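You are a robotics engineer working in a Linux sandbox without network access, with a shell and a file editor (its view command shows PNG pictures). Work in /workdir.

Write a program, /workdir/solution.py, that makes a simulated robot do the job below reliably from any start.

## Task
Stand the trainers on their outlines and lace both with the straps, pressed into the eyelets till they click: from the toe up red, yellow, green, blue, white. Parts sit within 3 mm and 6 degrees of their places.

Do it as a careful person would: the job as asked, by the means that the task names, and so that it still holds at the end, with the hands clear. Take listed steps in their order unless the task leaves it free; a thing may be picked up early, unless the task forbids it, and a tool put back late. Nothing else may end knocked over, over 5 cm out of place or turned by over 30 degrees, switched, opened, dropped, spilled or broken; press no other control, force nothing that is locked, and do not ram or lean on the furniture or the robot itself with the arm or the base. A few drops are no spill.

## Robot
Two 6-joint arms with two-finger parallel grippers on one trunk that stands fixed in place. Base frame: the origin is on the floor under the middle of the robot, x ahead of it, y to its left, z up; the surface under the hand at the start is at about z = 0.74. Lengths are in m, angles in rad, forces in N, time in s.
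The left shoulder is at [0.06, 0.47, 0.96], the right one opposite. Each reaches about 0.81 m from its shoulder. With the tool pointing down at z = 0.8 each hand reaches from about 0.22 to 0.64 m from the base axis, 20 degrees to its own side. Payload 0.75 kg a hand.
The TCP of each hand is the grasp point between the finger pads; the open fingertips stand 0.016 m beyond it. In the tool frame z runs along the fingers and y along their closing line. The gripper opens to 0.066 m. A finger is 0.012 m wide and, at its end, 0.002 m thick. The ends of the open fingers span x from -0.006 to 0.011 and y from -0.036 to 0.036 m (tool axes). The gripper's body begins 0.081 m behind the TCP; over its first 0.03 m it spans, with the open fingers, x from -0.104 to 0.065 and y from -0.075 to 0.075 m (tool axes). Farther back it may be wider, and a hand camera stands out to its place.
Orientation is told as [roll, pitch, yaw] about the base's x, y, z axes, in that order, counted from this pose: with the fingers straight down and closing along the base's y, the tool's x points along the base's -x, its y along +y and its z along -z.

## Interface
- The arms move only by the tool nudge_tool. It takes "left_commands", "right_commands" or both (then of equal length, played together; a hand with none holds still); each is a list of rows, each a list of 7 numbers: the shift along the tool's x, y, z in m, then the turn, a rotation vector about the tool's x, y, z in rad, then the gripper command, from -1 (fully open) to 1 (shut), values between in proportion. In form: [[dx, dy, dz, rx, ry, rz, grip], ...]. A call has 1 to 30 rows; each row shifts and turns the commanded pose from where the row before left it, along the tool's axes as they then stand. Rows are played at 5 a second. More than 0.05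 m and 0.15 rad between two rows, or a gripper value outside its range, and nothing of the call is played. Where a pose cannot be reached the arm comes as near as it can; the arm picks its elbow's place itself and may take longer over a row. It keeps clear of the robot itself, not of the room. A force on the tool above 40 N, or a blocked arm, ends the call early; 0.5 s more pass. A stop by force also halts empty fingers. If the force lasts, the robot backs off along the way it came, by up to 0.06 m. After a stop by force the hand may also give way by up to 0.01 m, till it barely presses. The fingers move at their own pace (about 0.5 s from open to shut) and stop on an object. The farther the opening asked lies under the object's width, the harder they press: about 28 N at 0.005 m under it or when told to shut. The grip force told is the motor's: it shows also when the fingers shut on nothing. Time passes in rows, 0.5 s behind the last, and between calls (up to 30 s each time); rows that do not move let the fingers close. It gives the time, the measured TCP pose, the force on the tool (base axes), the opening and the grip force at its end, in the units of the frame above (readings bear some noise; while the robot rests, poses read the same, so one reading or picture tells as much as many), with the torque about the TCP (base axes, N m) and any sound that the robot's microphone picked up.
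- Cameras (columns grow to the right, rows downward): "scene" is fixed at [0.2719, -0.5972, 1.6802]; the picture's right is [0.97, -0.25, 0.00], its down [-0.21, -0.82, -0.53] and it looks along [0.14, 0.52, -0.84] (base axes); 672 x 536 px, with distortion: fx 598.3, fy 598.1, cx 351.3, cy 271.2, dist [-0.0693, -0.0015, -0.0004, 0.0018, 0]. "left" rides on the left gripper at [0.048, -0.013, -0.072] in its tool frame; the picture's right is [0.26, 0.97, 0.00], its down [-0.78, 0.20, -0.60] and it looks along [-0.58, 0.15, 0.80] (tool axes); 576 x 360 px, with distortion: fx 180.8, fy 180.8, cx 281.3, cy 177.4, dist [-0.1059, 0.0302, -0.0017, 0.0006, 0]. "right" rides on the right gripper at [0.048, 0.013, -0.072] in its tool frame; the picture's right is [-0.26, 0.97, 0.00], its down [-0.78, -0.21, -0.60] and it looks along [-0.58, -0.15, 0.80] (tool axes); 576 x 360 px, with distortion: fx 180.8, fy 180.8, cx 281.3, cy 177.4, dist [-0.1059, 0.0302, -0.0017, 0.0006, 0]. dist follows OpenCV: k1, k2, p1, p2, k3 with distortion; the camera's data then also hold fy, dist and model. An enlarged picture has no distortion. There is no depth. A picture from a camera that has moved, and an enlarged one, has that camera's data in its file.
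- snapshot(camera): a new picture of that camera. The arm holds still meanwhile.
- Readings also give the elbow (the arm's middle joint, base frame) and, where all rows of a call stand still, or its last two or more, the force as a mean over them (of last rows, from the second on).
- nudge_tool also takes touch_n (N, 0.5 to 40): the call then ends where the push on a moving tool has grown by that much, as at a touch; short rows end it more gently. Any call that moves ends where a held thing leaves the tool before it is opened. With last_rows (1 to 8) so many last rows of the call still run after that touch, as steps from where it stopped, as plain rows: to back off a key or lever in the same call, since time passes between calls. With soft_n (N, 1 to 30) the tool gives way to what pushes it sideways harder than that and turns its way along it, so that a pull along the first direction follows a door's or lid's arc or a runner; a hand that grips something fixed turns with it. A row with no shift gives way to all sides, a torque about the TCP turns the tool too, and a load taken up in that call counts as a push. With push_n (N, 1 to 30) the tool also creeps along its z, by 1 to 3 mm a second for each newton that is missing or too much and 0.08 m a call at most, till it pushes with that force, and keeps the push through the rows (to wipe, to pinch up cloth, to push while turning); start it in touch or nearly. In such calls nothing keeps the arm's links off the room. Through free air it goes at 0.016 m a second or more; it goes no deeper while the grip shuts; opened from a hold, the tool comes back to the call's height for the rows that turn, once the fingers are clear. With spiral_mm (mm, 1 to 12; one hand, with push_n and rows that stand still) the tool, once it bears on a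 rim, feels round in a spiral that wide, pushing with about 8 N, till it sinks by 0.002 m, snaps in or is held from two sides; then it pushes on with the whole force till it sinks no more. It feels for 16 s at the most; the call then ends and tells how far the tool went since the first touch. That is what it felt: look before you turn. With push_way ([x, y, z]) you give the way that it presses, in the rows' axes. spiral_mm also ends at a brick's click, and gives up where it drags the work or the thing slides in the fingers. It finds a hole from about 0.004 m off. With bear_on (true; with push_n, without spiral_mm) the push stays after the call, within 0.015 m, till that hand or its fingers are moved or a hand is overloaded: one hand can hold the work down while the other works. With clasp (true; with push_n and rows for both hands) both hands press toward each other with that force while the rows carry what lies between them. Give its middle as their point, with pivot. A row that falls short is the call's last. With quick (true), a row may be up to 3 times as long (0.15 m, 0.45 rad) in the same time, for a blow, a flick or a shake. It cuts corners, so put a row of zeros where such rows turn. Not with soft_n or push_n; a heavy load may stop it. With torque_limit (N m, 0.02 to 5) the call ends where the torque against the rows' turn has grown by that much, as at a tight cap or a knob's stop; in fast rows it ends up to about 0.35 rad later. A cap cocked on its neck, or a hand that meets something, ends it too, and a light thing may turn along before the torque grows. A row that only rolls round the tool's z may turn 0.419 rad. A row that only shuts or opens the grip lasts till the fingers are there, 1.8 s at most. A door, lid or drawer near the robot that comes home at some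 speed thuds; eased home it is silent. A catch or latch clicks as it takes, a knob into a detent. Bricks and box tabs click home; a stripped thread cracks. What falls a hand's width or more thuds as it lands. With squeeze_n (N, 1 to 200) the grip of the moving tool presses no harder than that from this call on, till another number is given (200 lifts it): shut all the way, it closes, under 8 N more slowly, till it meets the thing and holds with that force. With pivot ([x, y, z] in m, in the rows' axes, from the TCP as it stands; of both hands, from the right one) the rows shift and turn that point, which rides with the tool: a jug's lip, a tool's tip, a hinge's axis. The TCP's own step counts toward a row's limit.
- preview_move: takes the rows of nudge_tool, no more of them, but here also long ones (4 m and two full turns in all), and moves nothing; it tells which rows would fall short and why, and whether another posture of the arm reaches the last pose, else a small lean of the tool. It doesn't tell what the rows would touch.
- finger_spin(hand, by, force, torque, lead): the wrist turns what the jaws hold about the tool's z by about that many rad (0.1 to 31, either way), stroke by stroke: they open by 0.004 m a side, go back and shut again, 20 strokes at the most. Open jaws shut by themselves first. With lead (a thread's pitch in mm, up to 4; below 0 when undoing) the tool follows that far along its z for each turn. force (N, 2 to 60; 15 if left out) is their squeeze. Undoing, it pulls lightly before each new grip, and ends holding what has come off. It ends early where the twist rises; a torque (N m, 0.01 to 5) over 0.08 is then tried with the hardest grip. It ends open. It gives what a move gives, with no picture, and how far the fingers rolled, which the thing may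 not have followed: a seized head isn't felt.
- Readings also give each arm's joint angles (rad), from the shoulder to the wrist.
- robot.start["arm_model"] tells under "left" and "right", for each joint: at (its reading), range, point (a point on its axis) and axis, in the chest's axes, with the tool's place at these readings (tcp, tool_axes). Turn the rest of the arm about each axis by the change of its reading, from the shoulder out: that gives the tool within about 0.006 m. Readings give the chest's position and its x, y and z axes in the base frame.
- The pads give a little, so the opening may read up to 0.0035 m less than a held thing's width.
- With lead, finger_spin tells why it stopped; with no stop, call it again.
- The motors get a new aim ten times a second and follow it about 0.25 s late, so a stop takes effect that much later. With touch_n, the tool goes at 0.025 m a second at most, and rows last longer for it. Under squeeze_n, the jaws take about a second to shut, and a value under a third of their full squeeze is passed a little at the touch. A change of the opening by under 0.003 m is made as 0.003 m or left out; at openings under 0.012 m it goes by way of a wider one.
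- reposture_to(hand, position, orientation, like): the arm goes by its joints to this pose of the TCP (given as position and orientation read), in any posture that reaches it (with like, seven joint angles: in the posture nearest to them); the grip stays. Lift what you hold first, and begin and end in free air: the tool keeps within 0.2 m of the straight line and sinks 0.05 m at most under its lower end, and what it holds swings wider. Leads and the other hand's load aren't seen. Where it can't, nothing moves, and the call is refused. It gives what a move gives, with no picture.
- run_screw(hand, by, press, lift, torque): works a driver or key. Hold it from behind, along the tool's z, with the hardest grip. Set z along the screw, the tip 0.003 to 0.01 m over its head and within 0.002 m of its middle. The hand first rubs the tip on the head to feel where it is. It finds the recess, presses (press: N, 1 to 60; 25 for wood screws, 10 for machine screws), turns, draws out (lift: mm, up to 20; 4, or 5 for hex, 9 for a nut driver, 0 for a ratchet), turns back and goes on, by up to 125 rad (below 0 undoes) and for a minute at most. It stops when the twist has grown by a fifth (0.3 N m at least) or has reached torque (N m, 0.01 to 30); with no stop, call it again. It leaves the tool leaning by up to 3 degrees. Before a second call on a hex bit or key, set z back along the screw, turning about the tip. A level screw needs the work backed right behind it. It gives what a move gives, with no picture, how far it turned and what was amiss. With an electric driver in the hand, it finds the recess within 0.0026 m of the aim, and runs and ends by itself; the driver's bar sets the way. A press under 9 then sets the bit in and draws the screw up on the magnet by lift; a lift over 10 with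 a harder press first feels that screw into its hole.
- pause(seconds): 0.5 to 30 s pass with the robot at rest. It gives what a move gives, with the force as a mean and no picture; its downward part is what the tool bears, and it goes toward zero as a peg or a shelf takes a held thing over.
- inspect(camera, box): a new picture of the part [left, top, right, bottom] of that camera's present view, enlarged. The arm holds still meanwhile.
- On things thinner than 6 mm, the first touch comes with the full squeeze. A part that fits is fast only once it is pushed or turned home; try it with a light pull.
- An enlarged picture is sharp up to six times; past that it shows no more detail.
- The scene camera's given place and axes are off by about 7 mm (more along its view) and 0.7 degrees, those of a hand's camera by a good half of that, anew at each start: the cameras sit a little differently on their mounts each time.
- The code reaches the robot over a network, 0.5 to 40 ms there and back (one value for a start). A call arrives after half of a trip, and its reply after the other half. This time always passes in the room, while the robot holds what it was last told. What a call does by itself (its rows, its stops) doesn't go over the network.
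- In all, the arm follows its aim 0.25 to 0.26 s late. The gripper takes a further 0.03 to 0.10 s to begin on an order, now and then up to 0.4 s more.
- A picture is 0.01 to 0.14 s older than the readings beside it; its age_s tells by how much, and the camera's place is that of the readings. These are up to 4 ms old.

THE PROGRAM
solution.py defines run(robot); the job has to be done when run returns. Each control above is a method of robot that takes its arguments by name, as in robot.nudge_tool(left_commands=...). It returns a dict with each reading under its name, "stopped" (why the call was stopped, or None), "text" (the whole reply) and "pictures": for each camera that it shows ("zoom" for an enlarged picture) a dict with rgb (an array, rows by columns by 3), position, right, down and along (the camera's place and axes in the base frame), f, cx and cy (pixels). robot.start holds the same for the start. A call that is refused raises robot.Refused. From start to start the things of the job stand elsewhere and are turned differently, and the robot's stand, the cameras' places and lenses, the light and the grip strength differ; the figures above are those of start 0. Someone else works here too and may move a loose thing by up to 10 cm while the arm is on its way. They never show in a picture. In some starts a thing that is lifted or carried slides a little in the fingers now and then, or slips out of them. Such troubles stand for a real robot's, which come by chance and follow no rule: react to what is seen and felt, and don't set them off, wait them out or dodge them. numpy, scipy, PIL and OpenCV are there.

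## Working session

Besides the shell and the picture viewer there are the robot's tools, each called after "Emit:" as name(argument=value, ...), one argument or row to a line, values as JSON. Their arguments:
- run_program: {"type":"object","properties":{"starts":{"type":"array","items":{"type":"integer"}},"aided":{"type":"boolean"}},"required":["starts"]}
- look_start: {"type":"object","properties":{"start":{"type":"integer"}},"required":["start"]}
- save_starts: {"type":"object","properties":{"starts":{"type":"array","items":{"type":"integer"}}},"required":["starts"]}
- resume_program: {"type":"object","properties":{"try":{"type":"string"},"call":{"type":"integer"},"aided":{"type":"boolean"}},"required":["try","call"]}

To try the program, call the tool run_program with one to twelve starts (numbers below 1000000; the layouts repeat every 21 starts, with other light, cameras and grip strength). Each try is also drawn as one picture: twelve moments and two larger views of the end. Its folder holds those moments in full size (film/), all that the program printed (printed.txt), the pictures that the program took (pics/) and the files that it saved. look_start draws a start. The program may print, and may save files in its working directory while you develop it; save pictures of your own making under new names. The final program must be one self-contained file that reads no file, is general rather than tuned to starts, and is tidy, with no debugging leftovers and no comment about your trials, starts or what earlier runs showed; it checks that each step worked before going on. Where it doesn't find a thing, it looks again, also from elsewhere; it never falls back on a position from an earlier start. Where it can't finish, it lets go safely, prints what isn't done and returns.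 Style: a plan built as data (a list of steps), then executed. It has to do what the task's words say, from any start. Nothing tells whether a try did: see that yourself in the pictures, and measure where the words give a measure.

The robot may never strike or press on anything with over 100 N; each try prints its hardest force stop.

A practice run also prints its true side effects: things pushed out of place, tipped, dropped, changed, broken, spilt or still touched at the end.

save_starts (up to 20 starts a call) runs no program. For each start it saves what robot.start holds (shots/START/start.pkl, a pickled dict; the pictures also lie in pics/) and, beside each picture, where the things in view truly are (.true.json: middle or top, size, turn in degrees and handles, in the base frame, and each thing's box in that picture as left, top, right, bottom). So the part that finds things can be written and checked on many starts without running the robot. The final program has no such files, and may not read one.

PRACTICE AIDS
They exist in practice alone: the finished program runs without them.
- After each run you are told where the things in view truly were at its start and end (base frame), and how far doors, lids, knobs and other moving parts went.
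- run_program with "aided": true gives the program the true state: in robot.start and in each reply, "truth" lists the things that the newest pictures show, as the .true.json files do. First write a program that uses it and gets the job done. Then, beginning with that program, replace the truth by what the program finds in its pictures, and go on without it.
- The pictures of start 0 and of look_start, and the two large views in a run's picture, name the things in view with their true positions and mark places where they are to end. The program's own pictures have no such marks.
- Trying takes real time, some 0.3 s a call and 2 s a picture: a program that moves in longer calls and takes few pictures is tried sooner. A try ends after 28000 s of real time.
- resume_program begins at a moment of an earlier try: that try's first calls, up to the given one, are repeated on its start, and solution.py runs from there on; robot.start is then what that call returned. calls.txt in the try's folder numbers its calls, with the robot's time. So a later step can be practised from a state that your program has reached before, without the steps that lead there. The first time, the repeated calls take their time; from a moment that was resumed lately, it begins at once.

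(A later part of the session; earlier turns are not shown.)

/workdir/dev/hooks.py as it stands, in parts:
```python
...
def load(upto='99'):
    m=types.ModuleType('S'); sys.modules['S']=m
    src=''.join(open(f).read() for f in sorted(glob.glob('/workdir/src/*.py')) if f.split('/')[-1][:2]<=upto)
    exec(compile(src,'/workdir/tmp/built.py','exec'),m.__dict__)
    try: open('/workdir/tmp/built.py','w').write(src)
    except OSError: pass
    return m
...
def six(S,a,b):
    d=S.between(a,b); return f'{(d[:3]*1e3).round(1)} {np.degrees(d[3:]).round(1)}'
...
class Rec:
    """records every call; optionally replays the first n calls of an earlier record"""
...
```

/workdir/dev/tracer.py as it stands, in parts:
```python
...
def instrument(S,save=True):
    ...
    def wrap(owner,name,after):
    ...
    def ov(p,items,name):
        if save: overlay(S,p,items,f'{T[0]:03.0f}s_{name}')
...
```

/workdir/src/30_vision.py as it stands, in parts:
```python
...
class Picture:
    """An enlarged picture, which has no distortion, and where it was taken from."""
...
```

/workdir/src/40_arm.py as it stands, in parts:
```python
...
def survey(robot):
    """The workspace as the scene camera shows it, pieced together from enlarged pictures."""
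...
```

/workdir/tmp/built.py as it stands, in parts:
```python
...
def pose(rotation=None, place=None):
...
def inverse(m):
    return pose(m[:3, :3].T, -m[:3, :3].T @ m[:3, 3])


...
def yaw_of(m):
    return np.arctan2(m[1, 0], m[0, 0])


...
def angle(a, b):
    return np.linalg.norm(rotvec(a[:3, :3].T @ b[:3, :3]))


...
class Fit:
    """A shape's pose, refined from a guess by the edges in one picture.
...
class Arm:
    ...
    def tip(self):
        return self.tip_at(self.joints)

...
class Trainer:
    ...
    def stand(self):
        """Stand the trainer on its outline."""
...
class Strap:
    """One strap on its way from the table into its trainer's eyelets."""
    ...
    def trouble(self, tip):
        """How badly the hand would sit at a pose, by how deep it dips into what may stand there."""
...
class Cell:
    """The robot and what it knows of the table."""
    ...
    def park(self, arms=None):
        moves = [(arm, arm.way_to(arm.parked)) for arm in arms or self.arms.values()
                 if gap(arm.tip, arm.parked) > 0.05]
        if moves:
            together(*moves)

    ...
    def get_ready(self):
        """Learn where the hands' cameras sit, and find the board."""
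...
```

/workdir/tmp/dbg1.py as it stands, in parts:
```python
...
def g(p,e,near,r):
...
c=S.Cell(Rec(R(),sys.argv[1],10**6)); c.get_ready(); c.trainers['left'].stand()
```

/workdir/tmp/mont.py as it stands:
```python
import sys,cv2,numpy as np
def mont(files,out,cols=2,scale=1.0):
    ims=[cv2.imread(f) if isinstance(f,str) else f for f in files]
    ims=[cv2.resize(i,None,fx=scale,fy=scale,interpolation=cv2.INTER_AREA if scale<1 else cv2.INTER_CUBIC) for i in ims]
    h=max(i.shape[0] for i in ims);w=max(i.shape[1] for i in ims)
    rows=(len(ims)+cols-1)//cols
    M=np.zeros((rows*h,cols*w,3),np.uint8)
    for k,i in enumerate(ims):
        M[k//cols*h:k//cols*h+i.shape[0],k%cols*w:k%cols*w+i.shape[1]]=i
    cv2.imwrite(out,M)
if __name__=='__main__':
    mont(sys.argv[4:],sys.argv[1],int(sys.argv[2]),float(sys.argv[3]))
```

```bash
cd /workdir; cat src/80_strap.py src/90_main.py; cat dev/hooks.py dev/tracer.py dev/e4.py
```

```text
# ------------------------------------------------------------------ straps

class Strap:
    """One strap on its way from the table into its trainer's eyelets."""

    def __init__(self, trainer, colour):
        self.trainer, self.colour, self.arm, self.cell = trainer, colour, trainer.arm, trainer.cell
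        self.name = f"{colour} strap of the {trainer.name}"
        self.solid, self.row = STRAPS[colour], COLOURS.index(colour)
        self.pose = self.held = None

    @property
    def seat(self):
        """The strap's pose once it has clicked in."""
        return self.trainer.pose @ flat(*self.trainer.eyelets.pairs[self.row].mean(0) + Z * 0.7 * MM, 90 * DEG)

    # Finding it

    def is_fair_game(self, strap):
        """Whether a place is on this arm's side and off the board."""
        x, y, _ = between(self.trainer.place, strap)[:3] * [1, self.arm.side, 1]
        return y > -0.18 and x < 0.24 and not (abs(x) < 0.17 and y < 0.06)

    def scene_hints(self, afresh):
        """Where the scene camera suggests such a strap, the likeliest first."""
        scene, hints = self.cell.survey(afresh), []
        near = carry(self.trainer.place_in_scene, [-0.05, self.arm.side * 0.17, 0])
        for score, guesses in spot_straps(scene, self.colour, near, 0.45):
            strap = inverse(self.trainer.to_scene) @ guesses[0]
            if self.is_fair_game(strap) and len(hints) < 10:
                score += max(fit_resting(scene, self.colour, guess).support for guess in guesses[:3])
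                score += 0.2 * self.cell.ground.surrounds(guesses[0][:3, 3])
                outward = self.arm.side * between(self.trainer.place, strap)[1]
                hints.append((score + 3 * min(outward, 0.04), strap[:3, 3]))
        return [place for _, place in sorted(hints, key=lambda hint: -hint[0])]

    def seek_near(self, place, radii):
        """Look down on a place; True if the strap is there."""
        away = place - self.arm.shoulder
        if not self.arm.view(place, 10 * DEG, np.arctan2(away[1], away[0]), 0.2, lead=10 * DEG):
            return False
        for radius in radii:
            picture = self.arm.look(place, radius)
            for _, guesses in spot_straps(picture, self.colour, place, radius + 0.04)[:4]:
                if not self.is_fair_game(guesses[0]):
                    continue
                fit = max((fit_resting(picture, self.colour, guess) for guess in guesses),
                          key=lambda fit: fit.support)
                if fit.support > 0.4 and radius > 0.06:
                    picture = self.arm.look(carry(fit.pose, self.solid.points))
                    fit = fit_resting(picture, self.colour, fit.pose)
                if fit.support > 0.6 and fit.count > 60:
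                    self.pose = fit.pose
                    return True
        return False

    def find(self):
        """Find the strap: where it last was, else by the scene camera, else by looking round."""
        if self.pose is not None and self.seek_near(np.r_[self.pose[:2, 3], TABLE], (0.05, 0.14)):
            return
        for afresh in (False, True) if self.pose is None else (True,):
            for place in self.scene_hints(afresh)[:3 if afresh else 1]:
                if self.seek_near(place, (0.05, 0.14)):
                    return
        for x, y in ((0.12, 0.18), (0.08, 0.35), (-0.07, 0.33), (-0.07, 0.17), (-0.24, 0.33),
                     (-0.24, 0.15), (-0.25, -0.03)):
            if self.seek_near(carry(self.trainer.place, [x, self.arm.side * y, 0]), (0.13,)):
                return
        raise Failed(f"the {self.name} was not found")

    def track(self):
        """Measure the resting strap again from close by; False if it is no longer there."""
        picture = self.arm.look(carry(self.pose, self.solid.points), 0.012)
        block = carry(self.pose, BLOCK)
        moved = picture.project(block) + slide(picture, self.solid, self.colour, self.pose, 0.009)[0]
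        guess = shift(picture.on_level([moved], block[2])[0] - block) @ self.pose
        fit = fit_resting(picture, self.colour, guess)
        if fit.support < 0.5:
            return False
        self.pose = fit.pose
        return True

    # Taking it

    def trouble(self, tip):
        """How badly the hand would sit at a pose, by how deep it dips into what may stand there."""
        if tip[2, 2] > -np.cos(57 * DEG) or not (self.arm.reaches(tip) and
                                                 self.arm.reaches(tip @ shift(-Z * 0.045))):
            return np.inf
        points = carry(self.trainer.to_scene @ tip, REACHING)
        room = points[:, 2] - TABLE - self.cell.ground.height(points)
        return 10 * np.maximum(0.008 - room, 0).sum()

    def lacing_grasps(self):
        return [grasp for grasp in GRASPS if grasp.laces and self.arm.reaches(self.seat @ grasp.held)
                and self.arm.reaches(shift(Z * 0.03) @ self.seat @ grasp.held)]

    def choose_grasp(self, tried):
        """The best grasp; the strap's pose is turned end for end if that suits it."""
        options = [(grasp.cost + 0.15 * tried.count(grasp) + self.trouble(strap @ grasp.tip), strap, grasp)
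                   for strap in (self.pose, self.pose @ HALF_TURN)
                   for grasp in self.lacing_grasps() + [grasp for grasp in GRASPS if not grasp.laces]]
        cost, self.pose, grasp = min(options, key=lambda option: option[0])
        if cost == np.inf:
            raise Failed(f"the {self.name} is out of reach")
        return grasp

    def check_hold(self, doubt=spread([0.5, 1, 1], [4, 1.5, 1.5]), also=()):
        """See how the strap sits in the fingers; the picture, or None if it has gone."""
        arm = self.arm
        if arm.opening < 0.005:
            return None
        picture = arm.look(np.vstack([carry(arm.tip @ inverse(self.held), self.solid.points), *also]), 0.008)
        fit = Fit(picture, self.solid, self.colour, picture.tip @ inverse(self.held), doubt, 2 * MM)
        if fit.support < 0.6:
            again = Fit(picture, self.solid, self.colour, picture.tip @ inverse(self.held), 4 * doubt, 7 * MM)
            fit = max(fit, again, key=lambda fit: fit.support)
        if fit.support > 0.4:
            self.held = inverse(fit.pose) @ picture.tip
        self.pose = arm.tip @ inverse(self.held)
        picture.hide(self.solid, picture.tip @ inverse(self.held))
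        return picture

    def take(self, grasp):
        """Close in on the strap, pinch it and lift it; False if that did not work."""
        arm = self.arm
        arm.set_opening(grasp.width + 0.01)
        for back, go in ((0.045, arm.travel), (0.024, arm.move), (0.013, arm.move), (0.009, arm.move)):
            target = self.pose @ grasp.tip @ shift(-Z * back)
            if not arm.reaches(target):
                return False
            go(target)
            if not self.track():
                return False
            if back < 0.02 and np.hypot(*between(self.pose @ grasp.tip, arm.tip)[:2]) < 1.6 * MM:
                break
        target = shift(-Z * MM) @ self.pose @ grasp.tip @ shift(Z * 0.5 * MM)
        arm.follow(arm.line(target, 0.004), rest=1, learn=False)
        arm.work_fingers(0)
        if not -3 * MM < arm.opening - grasp.width < 1.5 * MM:
            return False
        self.held = grasp.held
        arm.follow(arm.line(shift(Z * 0.03) @ arm.tip, 0.008), rest=1, learn=False)
        return self.check_hold(spread([1, 2, 2], [8, 3, 3])) is not None

    def let_go(self):
        arm = self.arm
        arm.follow([arm.joints], learn=False)
        arm.work_fingers(min(max(arm.opening, 0.012) + 0.009, FULL_OPENING))
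        arm.follow(arm.line(arm.tip @ shift(-Z * 0.025), 0.008), rest=1, learn=False)

    def put_aside(self):
        """Lay the held strap on bare table, turned so that it can be taken for lacing."""
        rest = RESTS[0] if is_lying(self.pose) else flat(0, 0, TABLE, 0)
        grasps, options = self.lacing_grasps(), []
        for x, y in lattice([-0.28, 0.03], [-0.02, 0.24], 0.036):
            place = carry(self.trainer.place, [x, self.arm.side * y, 0]) * [1, 1, 0]
            around = carry(self.trainer.to_scene, place + np.vstack([circle(12) * r for r in (0.015, 0.03, 0.045)]))
            clutter = 30 * self.cell.ground.height(around).mean()
            for yaw in np.arange(0, 360, 20) * DEG:
                strap = flat(*place, yaw) @ rest
                cost = clutter + self.trouble(strap @ self.held) if clutter < 0.5 else np.inf
                if cost < np.inf:
                    cost += min(grasp.cost + self.trouble(end @ grasp.tip)
                                for grasp in grasps for end in (strap, strap @ HALF_TURN))
                options.append((cost + 0.1 * np.hypot(x + 0.1, y - 0.13), strap))
        cost, strap = min(options, key=lambda option: option[0])
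        if cost == np.inf:
            raise Failed(f"there is no room to lay the {self.name} down")
        self.arm.travel(shift(Z * 0.02) @ strap @ self.held)
        if self.check_hold() is None:
            return False
        self.arm.follow(self.arm.line(shift(-Z * MM) @ strap @ self.held, 0.005), rest=1, learn=False)
        self.pose = shift(Z * (strap[2, 3] - (self.arm.tip @ inverse(self.held))[2, 3])) @ self.arm.tip @ inverse(self.held)
        self.let_go()
        return True

    # Lacing it

    def measure(self):
        """See the held strap and the eyelets together; its shift and turn from its seat, or None."""
        trainer, arm = self.trainer, self.arm
        picture = self.check_hold(also=carry(trainer.pose, trainer.eyelets.pairs[self.row:self.row + 3]))
        if picture is None:
            return None
        fit = fit_eyelets(picture, trainer.eyelets, trainer.pose, spread(4, 0.7))
        if fit.support > 0.6 and fit.count > 25:
            trainer.pose = fit.pose
        return between(self.seat, picture.tip @ inverse(self.held))

    def lead_to(self, before, above, go=None, **options):
        """Move the held strap to a place before and above its seat, in millimetres, and measure."""
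        (go or self.arm.move)(self.seat @ shift(MM * np.array([0, before, above])) @ self.held, **options)
        return self.measure()

    def thread(self):
        """Lower the pins into the eyelets; False if the strap was lost or would not go in."""
        if self.lead_to(12, 28, self.arm.travel) is None:
            return False
        for _ in range(5):
            for before, above in ((4, 19), (0, 14), (0, 13), (0, 12.5), (0, 12)):
                off = self.lead_to(before, above, stride=0.004)
                if off is None:
                    return False
                if np.hypot(*off[:2]) < 1.1 * MM and abs(off[5]) < 1.5 * DEG:
                    break
            off = self.lead_to(0, -0.5, stride=0.003, learn=False)
            if off is None:
                return False
            if np.hypot(*off[:2]) < 2.6 * MM and off[2] < 4 * MM and abs(off[3]) < 8 * DEG:
                return True
            self.arm.move(shift(Z * 0.016) @ self.arm.tip, stride=0.005, learn=False)
        return False

    def press(self):
        """Push the threaded strap straight down, harder and harder, till it clicks."""
        arm = self.arm
        aim, leads = arm.aim, arm.leads_for(-Z, arm.joints)
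        for force in (4, 8, 12, 16, 20, 24):
            if arm.clicks or arm.play([aim + force * leads] * 2)["stopped"]:
                break
        return arm.clicks > 0

    def is_seated(self):
        """Look whether the strap sits in its eyelets."""
        picture = self.arm.look(carry(self.seat, self.solid.points), 0.015)
        fit = Fit(picture, self.solid, self.colour, self.seat, spread(4, 6), 3 * MM)
        off = between(self.seat, fit.pose)
        return fit.support > 0.5 and np.linalg.norm(off[:3]) < 3.5 * MM and np.linalg.norm(off[3:]) < 7 * DEG

    def lace(self):
        """Take the strap, set it into its eyelets and press it home."""
        tried, known = [], False
        for _ in range(8):
            if not known:
                self.find()
            grasp = self.choose_grasp(tried)
            tried.append(grasp)
            known = False
            if not self.take(grasp):
                self.let_go()
            elif not grasp.laces:
                known = self.put_aside()
            else:
                self.arm.clicks = 0
                clicked = self.thread() and self.press()
                self.let_go()
                if clicked and self.is_seated():
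                    self.trainer.eyelets.laced = self.row + 1
                    return
                raise Failed(f"the {self.name} did not click in")
        raise Failed(f"the {self.name} could not be taken")


# ----------------------------------------------------------------- the job

class Cell:
    """The robot and what it knows of the table."""

    def __init__(self, robot):
        self.robot = robot
        self.arms = {name: Arm(robot, name) for name in ("left", "right")}
        self.trainers = {"left": Trainer(self, self.arms["right"]),
                         "right": Trainer(self, self.arms["left"])}
        self.scene = self.board = self.ground = None

    def park(self, arms=None):
        moves = [(arm, arm.way_to(arm.parked)) for arm in arms or self.arms.values()
                 if gap(arm.tip, arm.parked) > 0.05]
        if moves:
            together(*moves)

    def survey(self, afresh=True):
        if afresh or self.scene is None:
            self.park()
            self.scene = survey(self.robot)
            if self.board is None:
                self.board = spot_board(self.scene)
            self.ground = Ground(self.scene, self.board)
        return self.scene

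    def get_ready(self):
        """Learn where the hands' cameras sit, and find the board."""
        for arm in self.arms.values():
            arm.set_opening(FULL_OPENING)
        for y in (0.3, 0.15, 0.36, 0.22):
            unknown = [arm for arm in self.arms.values() if not arm.calibrated]
            if unknown:
                together(*[(arm, arm.way_to(frame(-Z, Y, [0.25, arm.side * y, 0.95]))) for arm in unknown])
            for arm in unknown:
                arm.calibrated = find_fingers(arm)
        self.survey()


"""development hooks: save pictures with overlays, log moves"""
import sys,glob,types,pickle,time,cv2,numpy as np
np.set_printoptions(precision=4,suppress=True,linewidth=200)
def load(upto='99'):
    m=types.ModuleType('S'); sys.modules['S']=m
    src=''.join(open(f).read() for f in sorted(glob.glob('/workdir/src/*.py')) if f.split('/')[-1][:2]<=upto)
    exec(compile(src,'/workdir/tmp/built.py','exec'),m.__dict__)
    try: open('/workdir/tmp/built.py','w').write(src)
    except OSError: pass
    return m
N=[0]
def overlay(S,pic,items,name,save=True):
    im=pic.rgb[...,::-1].copy()
    for shape,where in items:
        P,n=shape.outline(pic,where)
        uv=pic.project(S.carry(where,P))
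        for u in uv[pic.shows(uv)]: cv2.circle(im,tuple((u*8).astype(int)),5,(255,0,255),-1,cv2.LINE_AA,3)
    N[0]+=1
    if save: cv2.imwrite(f'o{N[0]:03d}_{name}.jpg',im,[1,90])
    return im
def six(S,a,b):
    d=S.between(a,b); return f'{(d[:3]*1e3).round(1)} {np.degrees(d[3:]).round(1)}'
def truthT(S,t,flip=1):
    R=S.rot(S.Z*np.radians(t['yaw']))@(S.rot(S.X*flip*np.pi/2) if t['tilt']>45 else np.eye(3))
    return S.pose(R,np.array(t['centre'])-R@[0,0,.0032])
class Rec:
    """records every call; optionally replays the first n calls of an earlier record"""
    def __init__(s,robot,replay=None,n=0):
        s.robot=robot; s.out=open('rec.pkl','wb'); s.k=0; s.n=n; s.Refused=getattr(robot,'Refused',Exception)
        s.old=read_rec(replay) if replay else None
        s.start=unpack(s.old[0][2]) if replay else robot.start
        s.put('start',{},s.start)
    def put(s,name,kw,r):
        if 'pictures' in r: r=dict(r,pictures={c:dict(p,rgb=cv2.imencode('.png',p['rgb'],[cv2.IMWRITE_PNG_COMPRESSION,1])[1]) for c,p in r['pictures'].items()})
        pickle.dump((name,kw,r),s.out); s.out.flush()
    def __getattr__(s,name):
        def call(**kw):
            s.k+=1
            if s.k<=s.n:
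                assert s.old[s.k][0]==name,(s.k,name,s.old[s.k][0]); pickle.dump(s.old[s.k],s.out); return unpack(s.old[s.k][2])
            r=getattr(s.robot,name)(**kw); s.put(name,kw,r); return r
        return call
def unpack(r):
    return dict(r,pictures={c:dict(p,rgb=cv2.imdecode(p['rgb'],1)) for c,p in r['pictures'].items()}) if 'pictures' in r else r
def read_rec(path):
    out=[]; f=open(path if path.endswith('.pkl') else f'/workdir/runs/{path}/rec.pkl','rb')
    while True:
        try: out.append(pickle.load(f))
        except (EOFError,pickle.UnpicklingError): return out
def plot(series,size=(260,200),title=''):
    """series: list of (x,y,bgr)"""
    im=np.full((size[1],size[0],3),255,np.uint8); xs=np.concatenate([s[0] for s in series]); ys=np.concatenate([s[1] for s in series])
    fx=lambda x:(10+(np.array(x)-xs.min())/(np.ptp(xs)+1e-9)*(size[0]-20)).astype(int); fy=lambda y:(size[1]-15-(np.array(y)-ys.min())/(np.ptp(ys)+1e-9)*(size[1]-35)).astype(int)
    cv2.line(im,(int(fx(0)),0),(int(fx(0)),999),(200,)*3); cv2.line(im,(0,int(fy(0))),(999,int(fy(0))),(200,)*3)
    for x,y,c in series:
        for u,v in zip(fx(x),fy(y)): cv2.circle(im,(int(u),int(v)),2,c,-1)
    cv2.putText(im,f'{title} y {ys.min():.1f}..{ys.max():.1f}',(2,11),0,.38,(0,0,0)); cv2.putText(im,f'x {xs.min():.1f}..{xs.max():.1f}',(2,size[1]-3),0,.38,(0,0,0)); cv2.rectangle(im,(0,0),(size[0]-1,size[1]-1),(0,0,0))
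    return im
sys.path.insert(0,'/workdir/tmp')
from mont import mont
"""wrap the program's functions to log and draw what they do"""
from hooks import *
def instrument(S,save=True):
    T=[0.0]
    def wrap(owner,name,after):
        f=getattr(owner,name)
        def g(*a,**k):
            try: r=f(*a,**k)
            except S.Failed as e: print(f'{T[0]:.0f}s',name,'FAILED',e); raise
            m=after(r,*a,**k)
            if m: print(f'{T[0]:.0f}s',name,m,flush=True)
            return r
        setattr(owner,name,g)
    def note(r,a,reply):
        T[0]=reply['t']
        if reply.get('stopped') or reply.get('heard'): return f"{a.name} {reply.get('heard','')} {(reply['stopped'] or '')[:90]} F {a.force}"
    wrap(S.Arm,'note',note)
    LOG=[]
    def fol(r,a,path,*x,**k):
        LOG.append((a.name,np.array(path),a.aim.copy(),a.joints.copy(),a.lag.copy(),x,k,a.opening)); 
        if save and len(LOG)%10==0: pickle.dump(LOG,open('moves.pkl','wb'))
    wrap(S.Arm,'follow',fol)
    def ov(p,items,name):
        if save: overlay(S,p,items,f'{T[0]:03.0f}s_{name}')
    wrap(S,'find_fingers',lambda r,a:f'{a.name} {r} {(a.mount[:3,3]*1e3).round(1)}')
    def sv(r,robot):
        if save: N[0]+=1; cv2.imwrite(f'o{N[0]:03d}_scene.jpg',r.rgb[...,::-1]); pickle.dump(dict(rgb=r.rgb,f=r.f,cx=r.centre[0],cy=r.centre[1],pose=r.pose,hidden=r.hidden),open(f'scene{N[0]:03d}.pkl','wb'))
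    wrap(S,'survey',sv)
    wrap(S,'spot_board',lambda r,p:'None' if r is None else f'{r[:2,3]} {np.degrees(S.yaw_of(r)):.1f}')
    wrap(S,'fit_eyelets',lambda r,p,e,*a,**k:ov(p,[(e,r.pose)],f'eye{r.support*100:.0f}_{r.count}'))
    def lo(r,a,O,Tt):
        if not Tt: ov(O[-1].picture,[(S.Outline(a.side>0),O[-1].pose)],'outline')
        else: return f'{np.degrees(a.offsets).round(1)} {r[:3,3]} {np.degrees(S.yaw_of(r)):.1f} n={len(O)}'
    wrap(S,'learn_offsets',lo)
    wrap(S.Trainer,'find',lambda r,t:six(S,t.place,t.pose))
    wrap(S.Trainer,'take',lambda r,t:f'{r} w{t.arm.opening} {t.arm.reply[t.arm.name+"_finger_force"]}N '+six(S,t.pose@t.grasp,t.arm.tip))
    wrap(S.Trainer,'carry_to',lambda r,t,w,*a,**k:f'{r} z{(w[2,3]-t.place[2,3])*1e3:.0f} '+six(S,w,t.pose)+' grip '+six(S,t.pose@t.grasp,t.arm.tip))
    return wrap,ov
import sys; sys.path.insert(0,'/workdir/dev')
from hooks import *; from tracer import instrument
S=load(); instrument(S)
def run(robot):
    c=S.Cell(Rec(robot)); c.get_ready()
    for t in c.trainers.values():
        try: t.stand()
        except S.Failed: pass
        c.park()
    c.survey(); print('\n'*1900)
```

```bash
cd /workdir; cat >> dev/tracer.py <<'EOF'

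def gname(S,g):
    z=g.held[:3,2]; y=g.held[:3,1]
    kind='ends' if abs(y[0])>.9 else 'hgt' if abs(y[2])>.9 else 'wid'
    return f"{'L' if g.laces else 'S'}-{kind} slant{np.degrees(np.arctan2(-z[1],-z[2])):.0f} lean{np.degrees(np.arcsin(z[0])):.0f} flip{np.sign(y.sum()):.0f} askew{np.degrees(S.angle(g.held,g.tip)):.0f}"
def where(S,p): return f'{p[:3,3].round(3)} yaw{np.degrees(S.yaw_of(p)):.0f} up{p[:3,2].round(2)}'
def instrument_straps(S,wrap,ov):
    last={}
    init=S.Fit.__init__
    def finit(f,picture,shape,stuff,*a,**k):
        init(f,picture,shape,stuff,*a,**k)
        if stuff in S.COLOURS:
            if last.get('fit') is None or last['fit'].picture is not picture or f.support>=last['fit'].support: last['fit']=f
    S.Fit.__init__=finit
    def show(s,name):
        f=last.pop('fit',None)
        if f is None: return 'nofit'
        h=f.picture.hidden; f.picture.hidden=0*h
        ov(f.picture,[(s.solid,f.pose)],f'{s.colour}_{name}{f.support*100:.0f}'); f.picture.hidden=h
        return f'sup {f.support:.2f}/{f.count}'
    wrap(S.Strap,'scene_hints',lambda r,s,a:(last.clear(),f'{s.name} {[list(p[:2].round(3)) for p in r[:4]]}'.replace('np.float64',''))[1])
    wrap(S.Strap,'seek_near',lambda r,s,p,rad:f'{r} {show(s,"seek")} '+(where(S,s.pose) if r else ''))
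    wrap(S.Strap,'choose_grasp',lambda r,s,t:(last.__setitem__('g',r),f'{gname(S,r)} trouble {s.trouble(s.pose@r.tip):.2f}')[1])
    wrap(S.Strap,'track',lambda r,s:f'{r} {show(s,"track")} '+six(S,s.pose@last["g"].tip,s.arm.tip))
    wrap(S.Strap,'check_hold',lambda r,s,*a,**k:f'{r is not None} w{s.arm.opening*1e3:.1f} {show(s,"hold")} '+six(S,S.inverse(last["g"].held),S.inverse(s.held)))
    wrap(S.Strap,'take',lambda r,s,g:f'{r} w{s.arm.opening*1e3:.1f}')
    wrap(S.Strap,'put_aside',lambda r,s:f'{r} {where(S,s.pose)}')
    wrap(S.Strap,'measure',lambda r,s:'None' if r is None else f'{(r[:3]*1e3).round(1)} {np.degrees(r[3:]).round(1)} shoe '+six(S,s.trainer.place,s.trainer.pose)+f' F{s.arm.force}')
    for n in ('thread','press'): wrap(S.Strap,n,lambda r,s:f'{r} '+six(S,s.seat,s.arm.tip@S.inverse(s.held))+f' F{s.arm.force}')
    def seated(r,s):
        f=last.get('fit'); return f'{r} '+six(S,s.seat,f.pose)+' '+show(s,'seated')
    wrap(S.Strap,'is_seated',seated)
EOF
cat > dev/e6.py <<'EOF'
import sys,os,copy; sys.path.insert(0,'/workdir/dev')
from hooks import *; from tracer import *
S=load(); instrument_straps(S,*instrument(S))
S.Picture.__getstate__=lambda p:dict(p.__dict__,layers={})
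def attach(c,robot):
    c.robot=robot
    for a in c.arms.values(): a.robot=robot
def checkpoint(c,k):
    robot=c.robot; r=robot.pause(seconds=0.5)
    attach(c,None); pickle.dump((c,k),open(f'ck{k:02d}_call{robot.k}_t{r["t"]:.2f}.pkl','wb')); attach(c,robot)
    print('== checkpoint',k,'call',robot.k,'t',r['t'],flush=True)
def steps(c):
    out=[c.get_ready]
    for t in c.trainers.values(): out.append(lambda t=t:(t.stand(),c.park()))
    out.append(c.survey)
    for colour in S.COLOURS:
        for t in c.trainers.values():
            def lace(t=t,colour=colour):
                c.park([a for a in c.arms.values() if a is not t.arm]); S.Strap(t,colour).lace()
            out.append(lace)
    return out
def run(robot,upto=99):
    resumed=robot.start['t']>0
    if resumed:
        fs=sorted(glob.glob('/workdir/runs/*/ck*_t*.pkl'),key=lambda f:(round(abs(float(f.split('_t')[-1][:-4])-robot.start['t']),2),f))
        print('resuming from',fs[0],robot.start['t']); c,k=pickle.load(open(fs[0],'rb')); attach(c,Rec(robot)); c.robot.k=int(fs[0].split('call')[1].split('_')[0])
    else: c,k=S.Cell(Rec(robot)),0
    for i,f in enumerate(steps(c)[:upto]):
        if i<k: continue
        try: f()
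        except S.Failed as e:
            print('STEP FAILED',i,e)
            if i<3: break
        checkpoint(c,i+1)
    c.survey(); print('\n'*2500)
EOF
cat > solution.py <<'EOF'
import sys; sys.path.insert(0,'/workdir/dev')
import e6
def run(robot): e6.run(robot,6)
EOF
python - <<'EOF'
import sys; sys.path.insert(0,'/workdir/dev')
import e6
EOF
cat tmp/dbg1.py | head -30; nproc; free -g; df -h /workdir | tail -1
```

```text
import sys; sys.path.insert(0,'/workdir/dev')
from hooks import *
S=load()
class R:
    pass
import os; os.chdir('/workdir/tmp')
f=S.spot_eyelets
def g(p,e,near,r):
    out=f(p,e,near,r); uv=S.bright_rings(p,8.3*S.MM*p.pixels_per_metre(near))
    print('spot',near,r,len(uv),8.3*S.MM*p.pixels_per_metre(near),None if out is None else (out[:3,3],np.degrees(S.yaw_of(out))))
    im=p.rgb[...,::-1].copy()
    for u in uv: cv2.circle(im,tuple(u.astype(int)),14,(0,255,0))
    if out is not None:
        for u in p.project(S.carry(out,e.points)): cv2.circle(im,tuple(u.astype(int)),3,(255,0,255),-1)
    N[0]+=1; cv2.imwrite(f'sp{N[0]}.png',im)
    if N[0]==3: raise SystemExit
    return out
S.spot_eyelets=g
c=S.Cell(Rec(R(),sys.argv[1],10**6)); c.get_ready(); c.trainers['left'].stand()
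2
               total        used        free      shared  buff/cache   available
Mem:               3           0           3           0           0           3
Swap:              0           0           0
/dev/vda        252G  2.7G   79G   4% /
```

```bash
cd /workdir; mkdir -p tmp/rp; cat > tmp/rp1.py <<'EOF'
import sys,os; sys.path.insert(0,'/workdir/dev')
from hooks import *; from tracer import *
S=load(); wrap,ov=instrument(S,False)
os.chdir('/workdir/tmp/rp')
init=S.Fit.__init__
def fi(f,p,sh,st,*a,**k):
    init(f,p,sh,st,*a,**k); print('   ',st,round(f.support,2),f.count,end=';')
S.Fit.__init__=fi
class R: pass
c=S.Cell(Rec(R(),sys.argv[1],10**6))
try: c.get_ready(); c.trainers['left'].stand()
except AssertionError as e: print('diverged',e)
EOF
for s in 015_start4 015_start12; do python tmp/rp1.py $s | cut -c1-420; done
```

```text
    finger 0.97 132;3s find_fingers left True [ 43.2  -8.9 -88.8]
    finger 1.0 132;3s find_fingers right True [ 46.9   6.9 -88.3]
7s spot_board [ 0.567 -0.044] 0.0
    paint 0.59 94;    paint 0.61 97;    paint 0.99 126;    paint 0.99 126;    paint 1.0 160;    paint 1.0 160;    paint 1.0 160;    paint 1.0 160;    paint 0.98 156;    paint 0.98 156;    metal 1.0 280;    metal 0.52 145;    metal 0.6 169;    metal 1.0 267;25s find [   2.2 -150.4  -11.4] [-0.3 -0.2 -0.2]
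25s learn_offsets [-0.   0.1 -0.5  2.6 -0.9  2.1] [ 0.559  -0.0875  0.7524] 0.2 n=4
diverged (24, 'nudge_tool', 'inspect')
    finger 0.96 126;3s find_fingers left True [ 48.3 -14.7 -90.9]
    finger 0.34 35;3s find_fingers right False [ 46.1  11.1 -89.1]
    finger 0.98 131;5s find_fingers right True [ 47.7  11.4 -87.3]
9s spot_board [ 0.561 -0.047] 0.0
    paint 0.72 115;    paint 0.72 115;    paint 0.98 119;    paint 0.98 119;    paint 1.0 160;    paint 1.0 160;    paint 1.0 160;    paint 1.0 160;    paint 0.98 156;    paint 0.98 156;    metal 0.99 278;    metal 0.55 147;    metal 0.6 150;    metal 1.0 279;27s find [-113.9 -131.9  -12.7] [-0.   0.3 -1.4]
27s learn_offsets [-0.   0.2 -0.3 -2.   0.2  0.9] [ 0.5638 -0.1051  0.7527] -1.4 n=4
    metal 0.98 275;    metal 0.95 267;    metal 0.95 253;    metal 0.92 248;35s take True w0.0174 23.8N [ 0.3 -0.4 -1.3] [-0.1 -0.3  0.1]
    metal 0.9 246;37s carry_to True z6 [-4.  -3.4 -8.2] [-0.1  0.  -0.5] grip [-0.3 -0.2 -1.2] [ 0.2  0.4 -0.3]
    metal 0.91 247;38s carry_to True z52 [-2.3  0.7 -1.8] [0.2 0.5 0.2] grip [-0.3 -0.2 -1.2] [ 0.3  0.4 -0.3]
    metal 0.9 245;41s carry_to True z52 [-2.3 -1.6 -7.1] [-0.5  0.7  0.3] grip [-0.3 -0.2 -1.2] [ 0.4  0.2 -0.2]
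    metal 0.91 247;42s carry_to True z44 [ 0.8 -1.4 -1. ] [-0.3  0.  -0.2] grip [-0.3 -0.2 -1.2] [ 0.4  0.2 -0.2]
    metal 0.92 248;44s carry_to True z38 [ 0.3  0.3 -0.8] [ 0.2 -0.   0.1] grip [-0.3 -0.2 -1.2] [ 0.5  0.2 -0.2]
    metal 0.91 245;47s carry_to True z-6 [0.6 1.3 3.4] [0.6 0.1 0.8] grip [-0.4 -0.2 -1.3] [ 1.1 -0.5 -0.1]
    metal 1.0 280;    metal 0.48 134;    metal 0.55 155;    metal 0.99 278;52s find [ 0.5  0.5 -2.2] [-0.   0.1  0.4]
```

Emit:
run_program(
  starts=[0,1],
)

```text
start 0: the program ran to its end; ended at 251 s after 227 calls; force stops 1, the hardest at 40 N; side effects: none; picture: runs/018_start0/film.png
truly, at the start (base frame, m): washed left trainer middle [0.566, -0.241, 0.801], turned 89.0 degrees; washed right trainer middle [0.59, 0.174, 0.801], turned 87.0 degrees; red lace strap middle [0.525, -0.363, 0.757], turned -90.0 degrees; yellow lace strap middle [0.605, -0.363, 0.757], turned -90.0 degrees; green lace strap middle [0.697, -0.355, 0.744], turned -44.0 degrees; blue lace strap middle [0.339, -0.15, 0.744], turned -175.0 degrees; white lace strap middle [0.356, -0.347, 0.744], turned 43.0 degrees; red lace strap middle [0.286, 0.176, 0.744], turned -124.0 degrees; green lace strap middle [0.307, 0.299, 0.744], turned -9.0 degrees; blue lace strap middle [0.485, 0.303, 0.757], turned -90.0 degrees; white lace strap middle [0.386, 0.144, 0.744], turned -74.0 degrees; tongue of the washed left trainer middle [0.568, -0.243, 0.828], turned to -0.0 degrees (shut 0.0, open 50.0); tongue of the washed right trainer middle [0.592, 0.175, 0.828], turned to -0.0 degrees (shut 0.0, open 50.0); pleated air filter middle [0.435, -0.53, 0.75], turned -90.0 degrees; cartridge cap middle [0.6, -0.457, 0.753], turned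 -90.0 degrees; filter grille middle [0.518, -0.53, 0.747], turned -90.0 degrees
truly, at the end (base frame, m): washed left trainer middle [0.562, -0.097, 0.813], turned 90.0 degrees; washed right trainer middle [0.562, 0.037, 0.813], turned 91.0 degrees; red lace strap middle [0.528, -0.098, 0.836], turned -91.0 degrees; yellow lace strap middle [0.605, -0.363, 0.757], turned -90.0 degrees; green lace strap middle [0.697, -0.355, 0.744], turned -44.0 degrees; blue lace strap middle [0.339, -0.15, 0.744], turned -175.0 degrees; white lace strap middle [0.356, -0.347, 0.744], turned 43.0 degrees; red lace strap middle [0.528, 0.038, 0.836], turned 93.0 degrees; yellow lace strap middle [0.735, 0.288, 0.744], turned 64.0 degrees; green lace strap middle [0.307, 0.299, 0.744], turned -9.0 degrees; blue lace strap middle [0.485, 0.303, 0.757], turned -90.0 degrees; white lace strap middle [0.386, 0.144, 0.744], turned -74.0 degrees
truly, parts that move: tongue of the washed left trainer turns from 0 (shut) to 50 (open) degrees: -0 at the start, -0 to -0 on the way, -0 at the end; tongue of the washed right trainer turns from 0 (shut) to 50 (open) degrees: -0 at the start, -0 to -0 on the way, -0 at the end

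start 1: the program ran to its end; ended at 230 s after 219 calls; force stops 0; side effects: none; picture: runs/018_start1/film.png
truly, at the start (base frame, m): washed left trainer middle [0.539, -0.234, 0.801], turned 87.0 degrees; washed right trainer middle [0.557, 0.178, 0.801], turned 85.0 degrees; red lace strap middle [0.387, -0.376, 0.744], turned 69.0 degrees; yellow lace strap middle [0.7, -0.358, 0.744], turned -69.0 degrees; green lace strap middle [0.445, -0.363, 0.757], turned -90.0 degrees; blue lace strap middle [0.315, -0.248, 0.744], turned -134.0 degrees; white lace strap middle [0.355, -0.094, 0.744], turned 69.0 degrees; red lace strap middle [0.35, 0.267, 0.744], turned -56.0 degrees; yellow lace strap middle [0.332, 0.149, 0.744], turned -149.0 degrees; green lace strap middle [0.509, 0.356, 0.744], turned -2.0 degrees; blue lace strap middle [0.631, 0.4, 0.744], turned 39.0 degrees; white lace strap middle [0.663, 0.298, 0.744], turned -22.0 degrees; tongue of the washed left trainer middle [0.54, -0.236, 0.828], turned to -0.0 degrees (shut 0.0, open 50.0); tongue of the washed right trainer middle [0.559, 0.179, 0.828], turned to -0.0 degrees (shut 0.0, open 50.0); pleated air filter middle [0.435, -0.53, 0.75], turned -90.0 degrees; cartridge cap middle [0.6, -0.457, 0.753], turned -90.0 degrees
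truly, at the end (base frame, m): washed left trainer middle [0.562, -0.096, 0.813], turned 90.0 degrees; washed right trainer middle [0.544, 0.038, 0.825], turned 92.0 degrees; red lace strap middle [0.528, -0.097, 0.836], turned 89.0 degrees; yellow lace strap middle [0.7, -0.358, 0.744], turned -69.0 degrees; green lace strap middle [0.445, -0.363, 0.757], turned -90.0 degrees; blue lace strap middle [0.315, -0.248, 0.744], turned -134.0 degrees; white lace strap middle [0.355, -0.094, 0.744], turned 69.0 degrees; red lace strap middle [0.513, 0.039, 0.851], turned 92.0 degrees; yellow lace strap middle [0.332, 0.149, 0.744], turned -149.0 degrees; green lace strap middle [0.509, 0.356, 0.744], turned -2.0 degrees; blue lace strap middle [0.631, 0.4, 0.744], turned 39.0 degrees; white lace strap middle [0.663, 0.298, 0.744], turned -22.0 degrees
truly, parts that move: tongue of the washed left trainer turns from 0 (shut) to 50 (open) degrees: -0 at the start, -0 to -0 on the way, -0 at the end; tongue of the washed right trainer turns from 0 (shut) to 50 (open) degrees: -0 at the start, -0 to -0 on the way, -0 at the end
```

```bash
cd /workdir/runs; grep -v '^$' 018_start0/printed.txt | sed -n '/checkpoint 4/,$p' | cut -c1-190; grep -v '^$' 018_start0/printed.txt | grep -n 'stop\|force' | cut -c1-200
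```

```text
== checkpoint 4 call 106 t 111.3
107s scene_hints red strap of the left trainer [[(0.532), (-0.357)]]
117s seek_near True sup 0.98/119 [ 0.535 -0.362  0.754] yaw90 up[-0. -0.  1.]
117s choose_grasp L-ends slant46 lean0 flip1 askew0 trouble 0.00
122s track True sup 0.82/216 [  6.1   0.7 -49.4] [ 0.3 -0.6  0.3]
123s track True sup 0.81/220 [ -0.4   0.5 -23.5] [ 0.2 -0.4  0.1]
124s track True sup 0.80/221 [ -1.6  -0.8 -13.1] [-0.1 -0.6  0. ]
126s track True sup 0.77/213 [-1.9  0.9 -8.9] [-0.3 -0.1  0.1]
130s check_hold True w15.0 sup 0.97/293 [-0.   4.3 -1.3] [-0.8 -0.2 -0.4]
130s take True w15.0
134s check_hold True w15.0 sup 0.75/178 [-0.   4.7 -1.3] [-1.1 -0.5  0.9]
134s measure [-3.   8.6 25.6] [-0.1  0.5  1.2] shoe [ 0.2 -2.8 -2.7] [ 0.1 -0.3 -0.2] F[2.9 4.  5.6]
135s check_hold True w15.0 sup 0.62/145 [-0.   5.  -1.1] [-1.7 -0.7  0.9]
135s measure [-0.5 -0.2 19.9] [-0.7  0.2 -0.3] shoe [ 0.1 -2.5 -2.7] [ 0.3 -0.3 -0. ] F[-12.9 -15.5   1.3]
138s check_hold True w15.0 sup 0.71/192 [ 0.   5.5 -0.6] [-5.1 -0.2  0.5]
138s measure [ 1.1 -0.4  6. ] [-3.8  0.5 -0.4] shoe [ 0.7 -2.4 -2.9] [ 0.2 -0.5 -0.1] F[-0.1  2.1  8.3]
140s check_hold True w15.0 sup 0.66/192 [-0.   5.4 -0.7] [-4.7 -0.7  0.9]
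140s measure [-1.   4.7 12.9] [0.4 0.2 0.7] shoe [ 0.5 -1.7 -2.6] [ 0.3 -0.5 -0.3] F[ 2.6  4.7 -7.3]
142s check_hold True w15.0 sup 0.65/176 [-0.1  5.8 -0.7] [-3.4 -0.4  1.3]
142s measure [ 0.4  1.4 13.8] [1.1 0.2 0.6] shoe [-0.1 -1.9 -2.8] [ 0.3 -0.2 -0.2] F[-14.7 -15.6   1.6]
143s check_hold True w15.0 sup 0.70/183 [-0.1  6.  -0.5] [-4.2 -0.8  1.7]
143s measure [ 0.4 -1.  12.6] [-0.8 -0.5  0.1] shoe [ 0.1 -1.9 -2.8] [ 0.3 -0.3 -0.2] F[0.4 0.9 5.1]
145s check_hold True w15.0 sup 0.69/175 [-0.1  5.9 -0.5] [-6.4 -0.8  1.6]
145s measure [ 0.3 -0.4  4.1] [-2.2 -0.1 -0.2] shoe [ 0.8 -1.8 -2.9] [ 0.4 -0.7 -0. ] F[-14.  -13.5   4.8]
148s check_hold True w15.0 sup 0.72/172 [-0.1  5.6 -0.7] [-5.1 -0.7  1. ]
148s measure [ 0.2  2.5 22. ] [0.5 0.  0.1] shoe [ 0.1 -1.4 -3. ] [ 0.4 -0.2 -0.6] F[-2.9 -2.1 -8.3]
150s check_hold True w15.0 sup 0.77/191 [-0.1  5.7 -0.6] [-5.6 -0.6  0.9]
150s measure [-0.2 -0.7 16.2] [-0.6 -0.  -0.1] shoe [ 0.1 -1.3 -2.9] [ 0.3 -0.2 -0.6] F[2.5 3.1 5.9]
152s check_hold True w15.0 sup 0.77/193 [-0.1  5.8 -0.5] [-6.5 -0.6  1.3]
152s measure [ 0.  -0.7  3.6] [0.2 0.3 0.2] shoe [ 2.6 -1.5 -2.6] [ 0.4 -1.6 -0.4] F[-6.4 -3.   7.7]
152s thread True [ 0.  -0.3  3.6] [0.1 0.3 0.2] F[-6.4 -3.   7.7]
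153s note right snap  F [-5.6 -4.2 11.1]
153s press True [ 0.1 -0.1  3.2] [0.3 0.2 0.1] F[-5.6 -4.2 11.1]
157s is_seated True [0.6 0.1 3.2] [-2.1 -0.2 -0.7] sup 0.76/179
== checkpoint 5 call 148 t 157.8
163s scene_hints red strap of the right trainer [[(0.284), (0.168)]]
166s seek_near True sup 0.98/158 [0.284 0.17  0.743] yaw-125 up[-0.82  0.57 -0.01]
166s choose_grasp S-hgt slant90 lean15 flip1 askew0 trouble 0.00
171s track True sup 0.99/174 [  0.1  -4.4 -46.6] [ 1.2 -0.3 -0.2]
172s track True sup 0.97/166 [ -2.3  -1.  -25.5] [ 0.4 -0.4 -0.1]
173s track True sup 0.97/169 [ -1.2  -0.2 -14. ] [ 0.4 -0.2 -0.2]
178s check_hold True w9.9 sup 0.97/120 [ 1.2 -0.5  0.1] [-0.   0.2  0.1]
178s take True w9.9
184s check_hold True w9.9 sup 0.98/122 [ 1.2 -0.6  0.1] [-0.2  0.2 -0. ]
189s put_aside True [0.468 0.166 0.744] yaw-100 up[-0.98  0.18 -0.  ]
189s choose_grasp L-ends slant60 lean0 flip1 askew0 trouble 0.00
200s track True sup 0.95/257 [  5.8  -0.4 -47.2] [-0.   0.5  0. ]
201s track True sup 0.95/258 [  0.9  -2.8 -24.4] [0.3 0.1 0.1]
202s track True sup 0.96/260 [ -0.8  -0.6 -13. ] [0.3 0.1 0.1]
206s check_hold True w15.0 sup 0.94/275 [-0.2 -0.5 -0.7] [-0.5  1.4 -0.1]
206s take True w15.0
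215s check_hold True w15.0 sup 0.78/198 [-0.2 -0.1 -0.7] [-1.5  1.7 -1. ]
215s measure [ 0.5 13.3 22.9] [-0.9 -0.3 -0.9] shoe [ 1.3  1.2 -2.2] [ 0.  -0.1  0.8] F[ 2.2 -3.7  5.4]
217s check_hold True w15.0 sup 0.77/195 [-0.2 -0.  -0.7] [-1.3  1.6 -1.3]
217s measure [-1.1  3.9 19.5] [ 0.2 -0.2 -0.5] shoe [ 1.8  1.4 -2.2] [ 0.1 -0.1  0.9] F[-10.9  17.8   2.8]
218s check_hold True w15.0 sup 0.81/208 [-0.2  0.1 -0.7] [-1.1  1.6 -1.3]
218s measure [-0.4 -1.2 15.9] [ 0.6  0.  -0.3] shoe [ 1.7  0.9 -2.2] [ 0.  -0.1  0.8] F[-12.1  17.1   4.9]
219s check_hold True w15.0 sup 0.83/218 [-0.2  0.4 -0.5] [-3.3  1.8 -1.7]
219s measure [-1.6 -0.5 13.1] [-2.2  0.4 -0.5] shoe [ 1.6  1.1 -2.2] [-0.  -0.   0.7] F[-2.3  5.   4.7]
221s check_hold True w15.0 sup 0.83/227 [-0.1  0.4 -0.5] [-2.8  2.  -2.2]
221s measure [ 0.1  0.5 12.2] [ 0.8  0.1 -0.7] shoe [ 1.8  0.8 -1.8] [-0.1 -0.2  0.7] F[ 0.4 -0.4 -8.3]
223s check_hold True w15.0 sup 0.78/226 [-0.2  0.3 -0.4] [-4.9  1.7 -1.6]
223s measure [-1.2 -0.6  5.8] [-2.3  0.4  0.4] shoe [ 1.5  1.1 -2.1] [-0.1 -0.1  0.7] F[-5.8 11.4  5.7]
226s check_hold True w15.0 sup 0.81/212 [-0.1  0.3 -0.6] [-1.7  1.8 -2.1]
226s measure [-0.5  5.7 18.8] [ 3.4  0.2 -0.6] shoe [ 1.2  1.  -2.1] [ 0.1 -0.1  0.8] F[ 2.5 -4.7 -7. ]
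227s check_hold True w15.0 sup 0.82/209 [-0.1 -0.1 -0.7] [-0.4  1.6 -1.4]
227s measure [-1.8 -0.8 16.4] [1.2 0.3 0.5] shoe [ 1.7  1.  -2.3] [ 0.  -0.1  0.8] F[ 2.7 -2.2  4.1]
228s check_hold True w15.0 sup 0.79/204 [-0.1 -0.2 -0.7] [-0.6  1.5 -1.1]
228s measure [-1.4 -2.  14.8] [-0.4  0.5  0.2] shoe [ 1.5  1.1 -2.2] [ 0.1 -0.2  0.8] F[  7.9 -11.9  -5.8]
229s check_hold True w15.0 sup 0.84/217 [-0.2  0.2 -0.6] [-2.1  1.7 -1.4]
229s measure [-1.2 -1.3 14.5] [-1.9  0.6 -0.1] shoe [ 1.4  1.  -2.2] [ 0.1 -0.1  0.8] F[ 11.9 -20.4  -8. ]
230s check_hold True w15.0 sup 0.83/219 [-0.2  0.4 -0.5] [-2.8  1.8 -1.8]
230s measure [-0.4 -0.2 13.1] [-0.9  0.2 -0.4] shoe [ 1.5  0.9 -2.2] [-0.  -0.   0.7] F[-6.3  9.8 -2.4]
233s check_hold True w15.0 sup 0.76/218 [-0.2  0.3 -0.5] [-3.2  1.8 -1.8]
233s measure [-0.5 -1.   4.1] [-0.3  0.4  0.1] shoe [ 2.2  1.  -2.4] [ 0.  -0.2  0.8] F[-12.2  16.8   6.9]
236s check_hold True w15.0 sup 0.83/194 [-0.1  0.5 -0.6] [-2.5  1.9 -2.3]
236s measure [-0.6  4.1 23.4] [ 0.5  0.3 -0.5] shoe [ 1.6  0.8 -1.9] [ 0.  -0.1  0.7] F[ 13.8 -19.8  -8.6]
237s check_hold True w15.0 sup 0.84/226 [-0.1  0.5 -0.5] [-2.4  1.8 -2.1]
237s measure [-0.8  0.8 14.8] [0.2 0.  0.4] shoe [ 1.5  1.1 -2.1] [ 0.  -0.1  0.8] F[-10.5  18.6   3.4]
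239s check_hold True w15.0 sup 0.75/214 [-0.2  0.3 -0.4] [-4.8  1.4 -1.6]
239s measure [-0.5 -1.   3. ] [-2.8 -0.5  0.4] shoe [ 1.7  1.3 -2.4] [-0.  -0.   0.8] F[ 0.3 -7.9  8.1]
239s thread True [-0.5 -0.8  2.2] [-2.8 -0.6  0.4] F[ 0.3 -7.9  8.1]
240s note left snap  F [-2.4  0.8 12.2]
240s press True [-0.1 -0.3  1.1] [-2.7 -0.4  0.8] F[-2.4  0.8 12.2]
244s is_seated True [-0.6 -0.4  2.3] [-4.9 -0.5  3. ] sup 0.76/182
== checkpoint 6 call 217 t 244.8
24:94s note left  stopped in row 2 (left hand): the force on the tool passed its limit at 40 N (the readings F [-6.6  6.4 -2.8]
```

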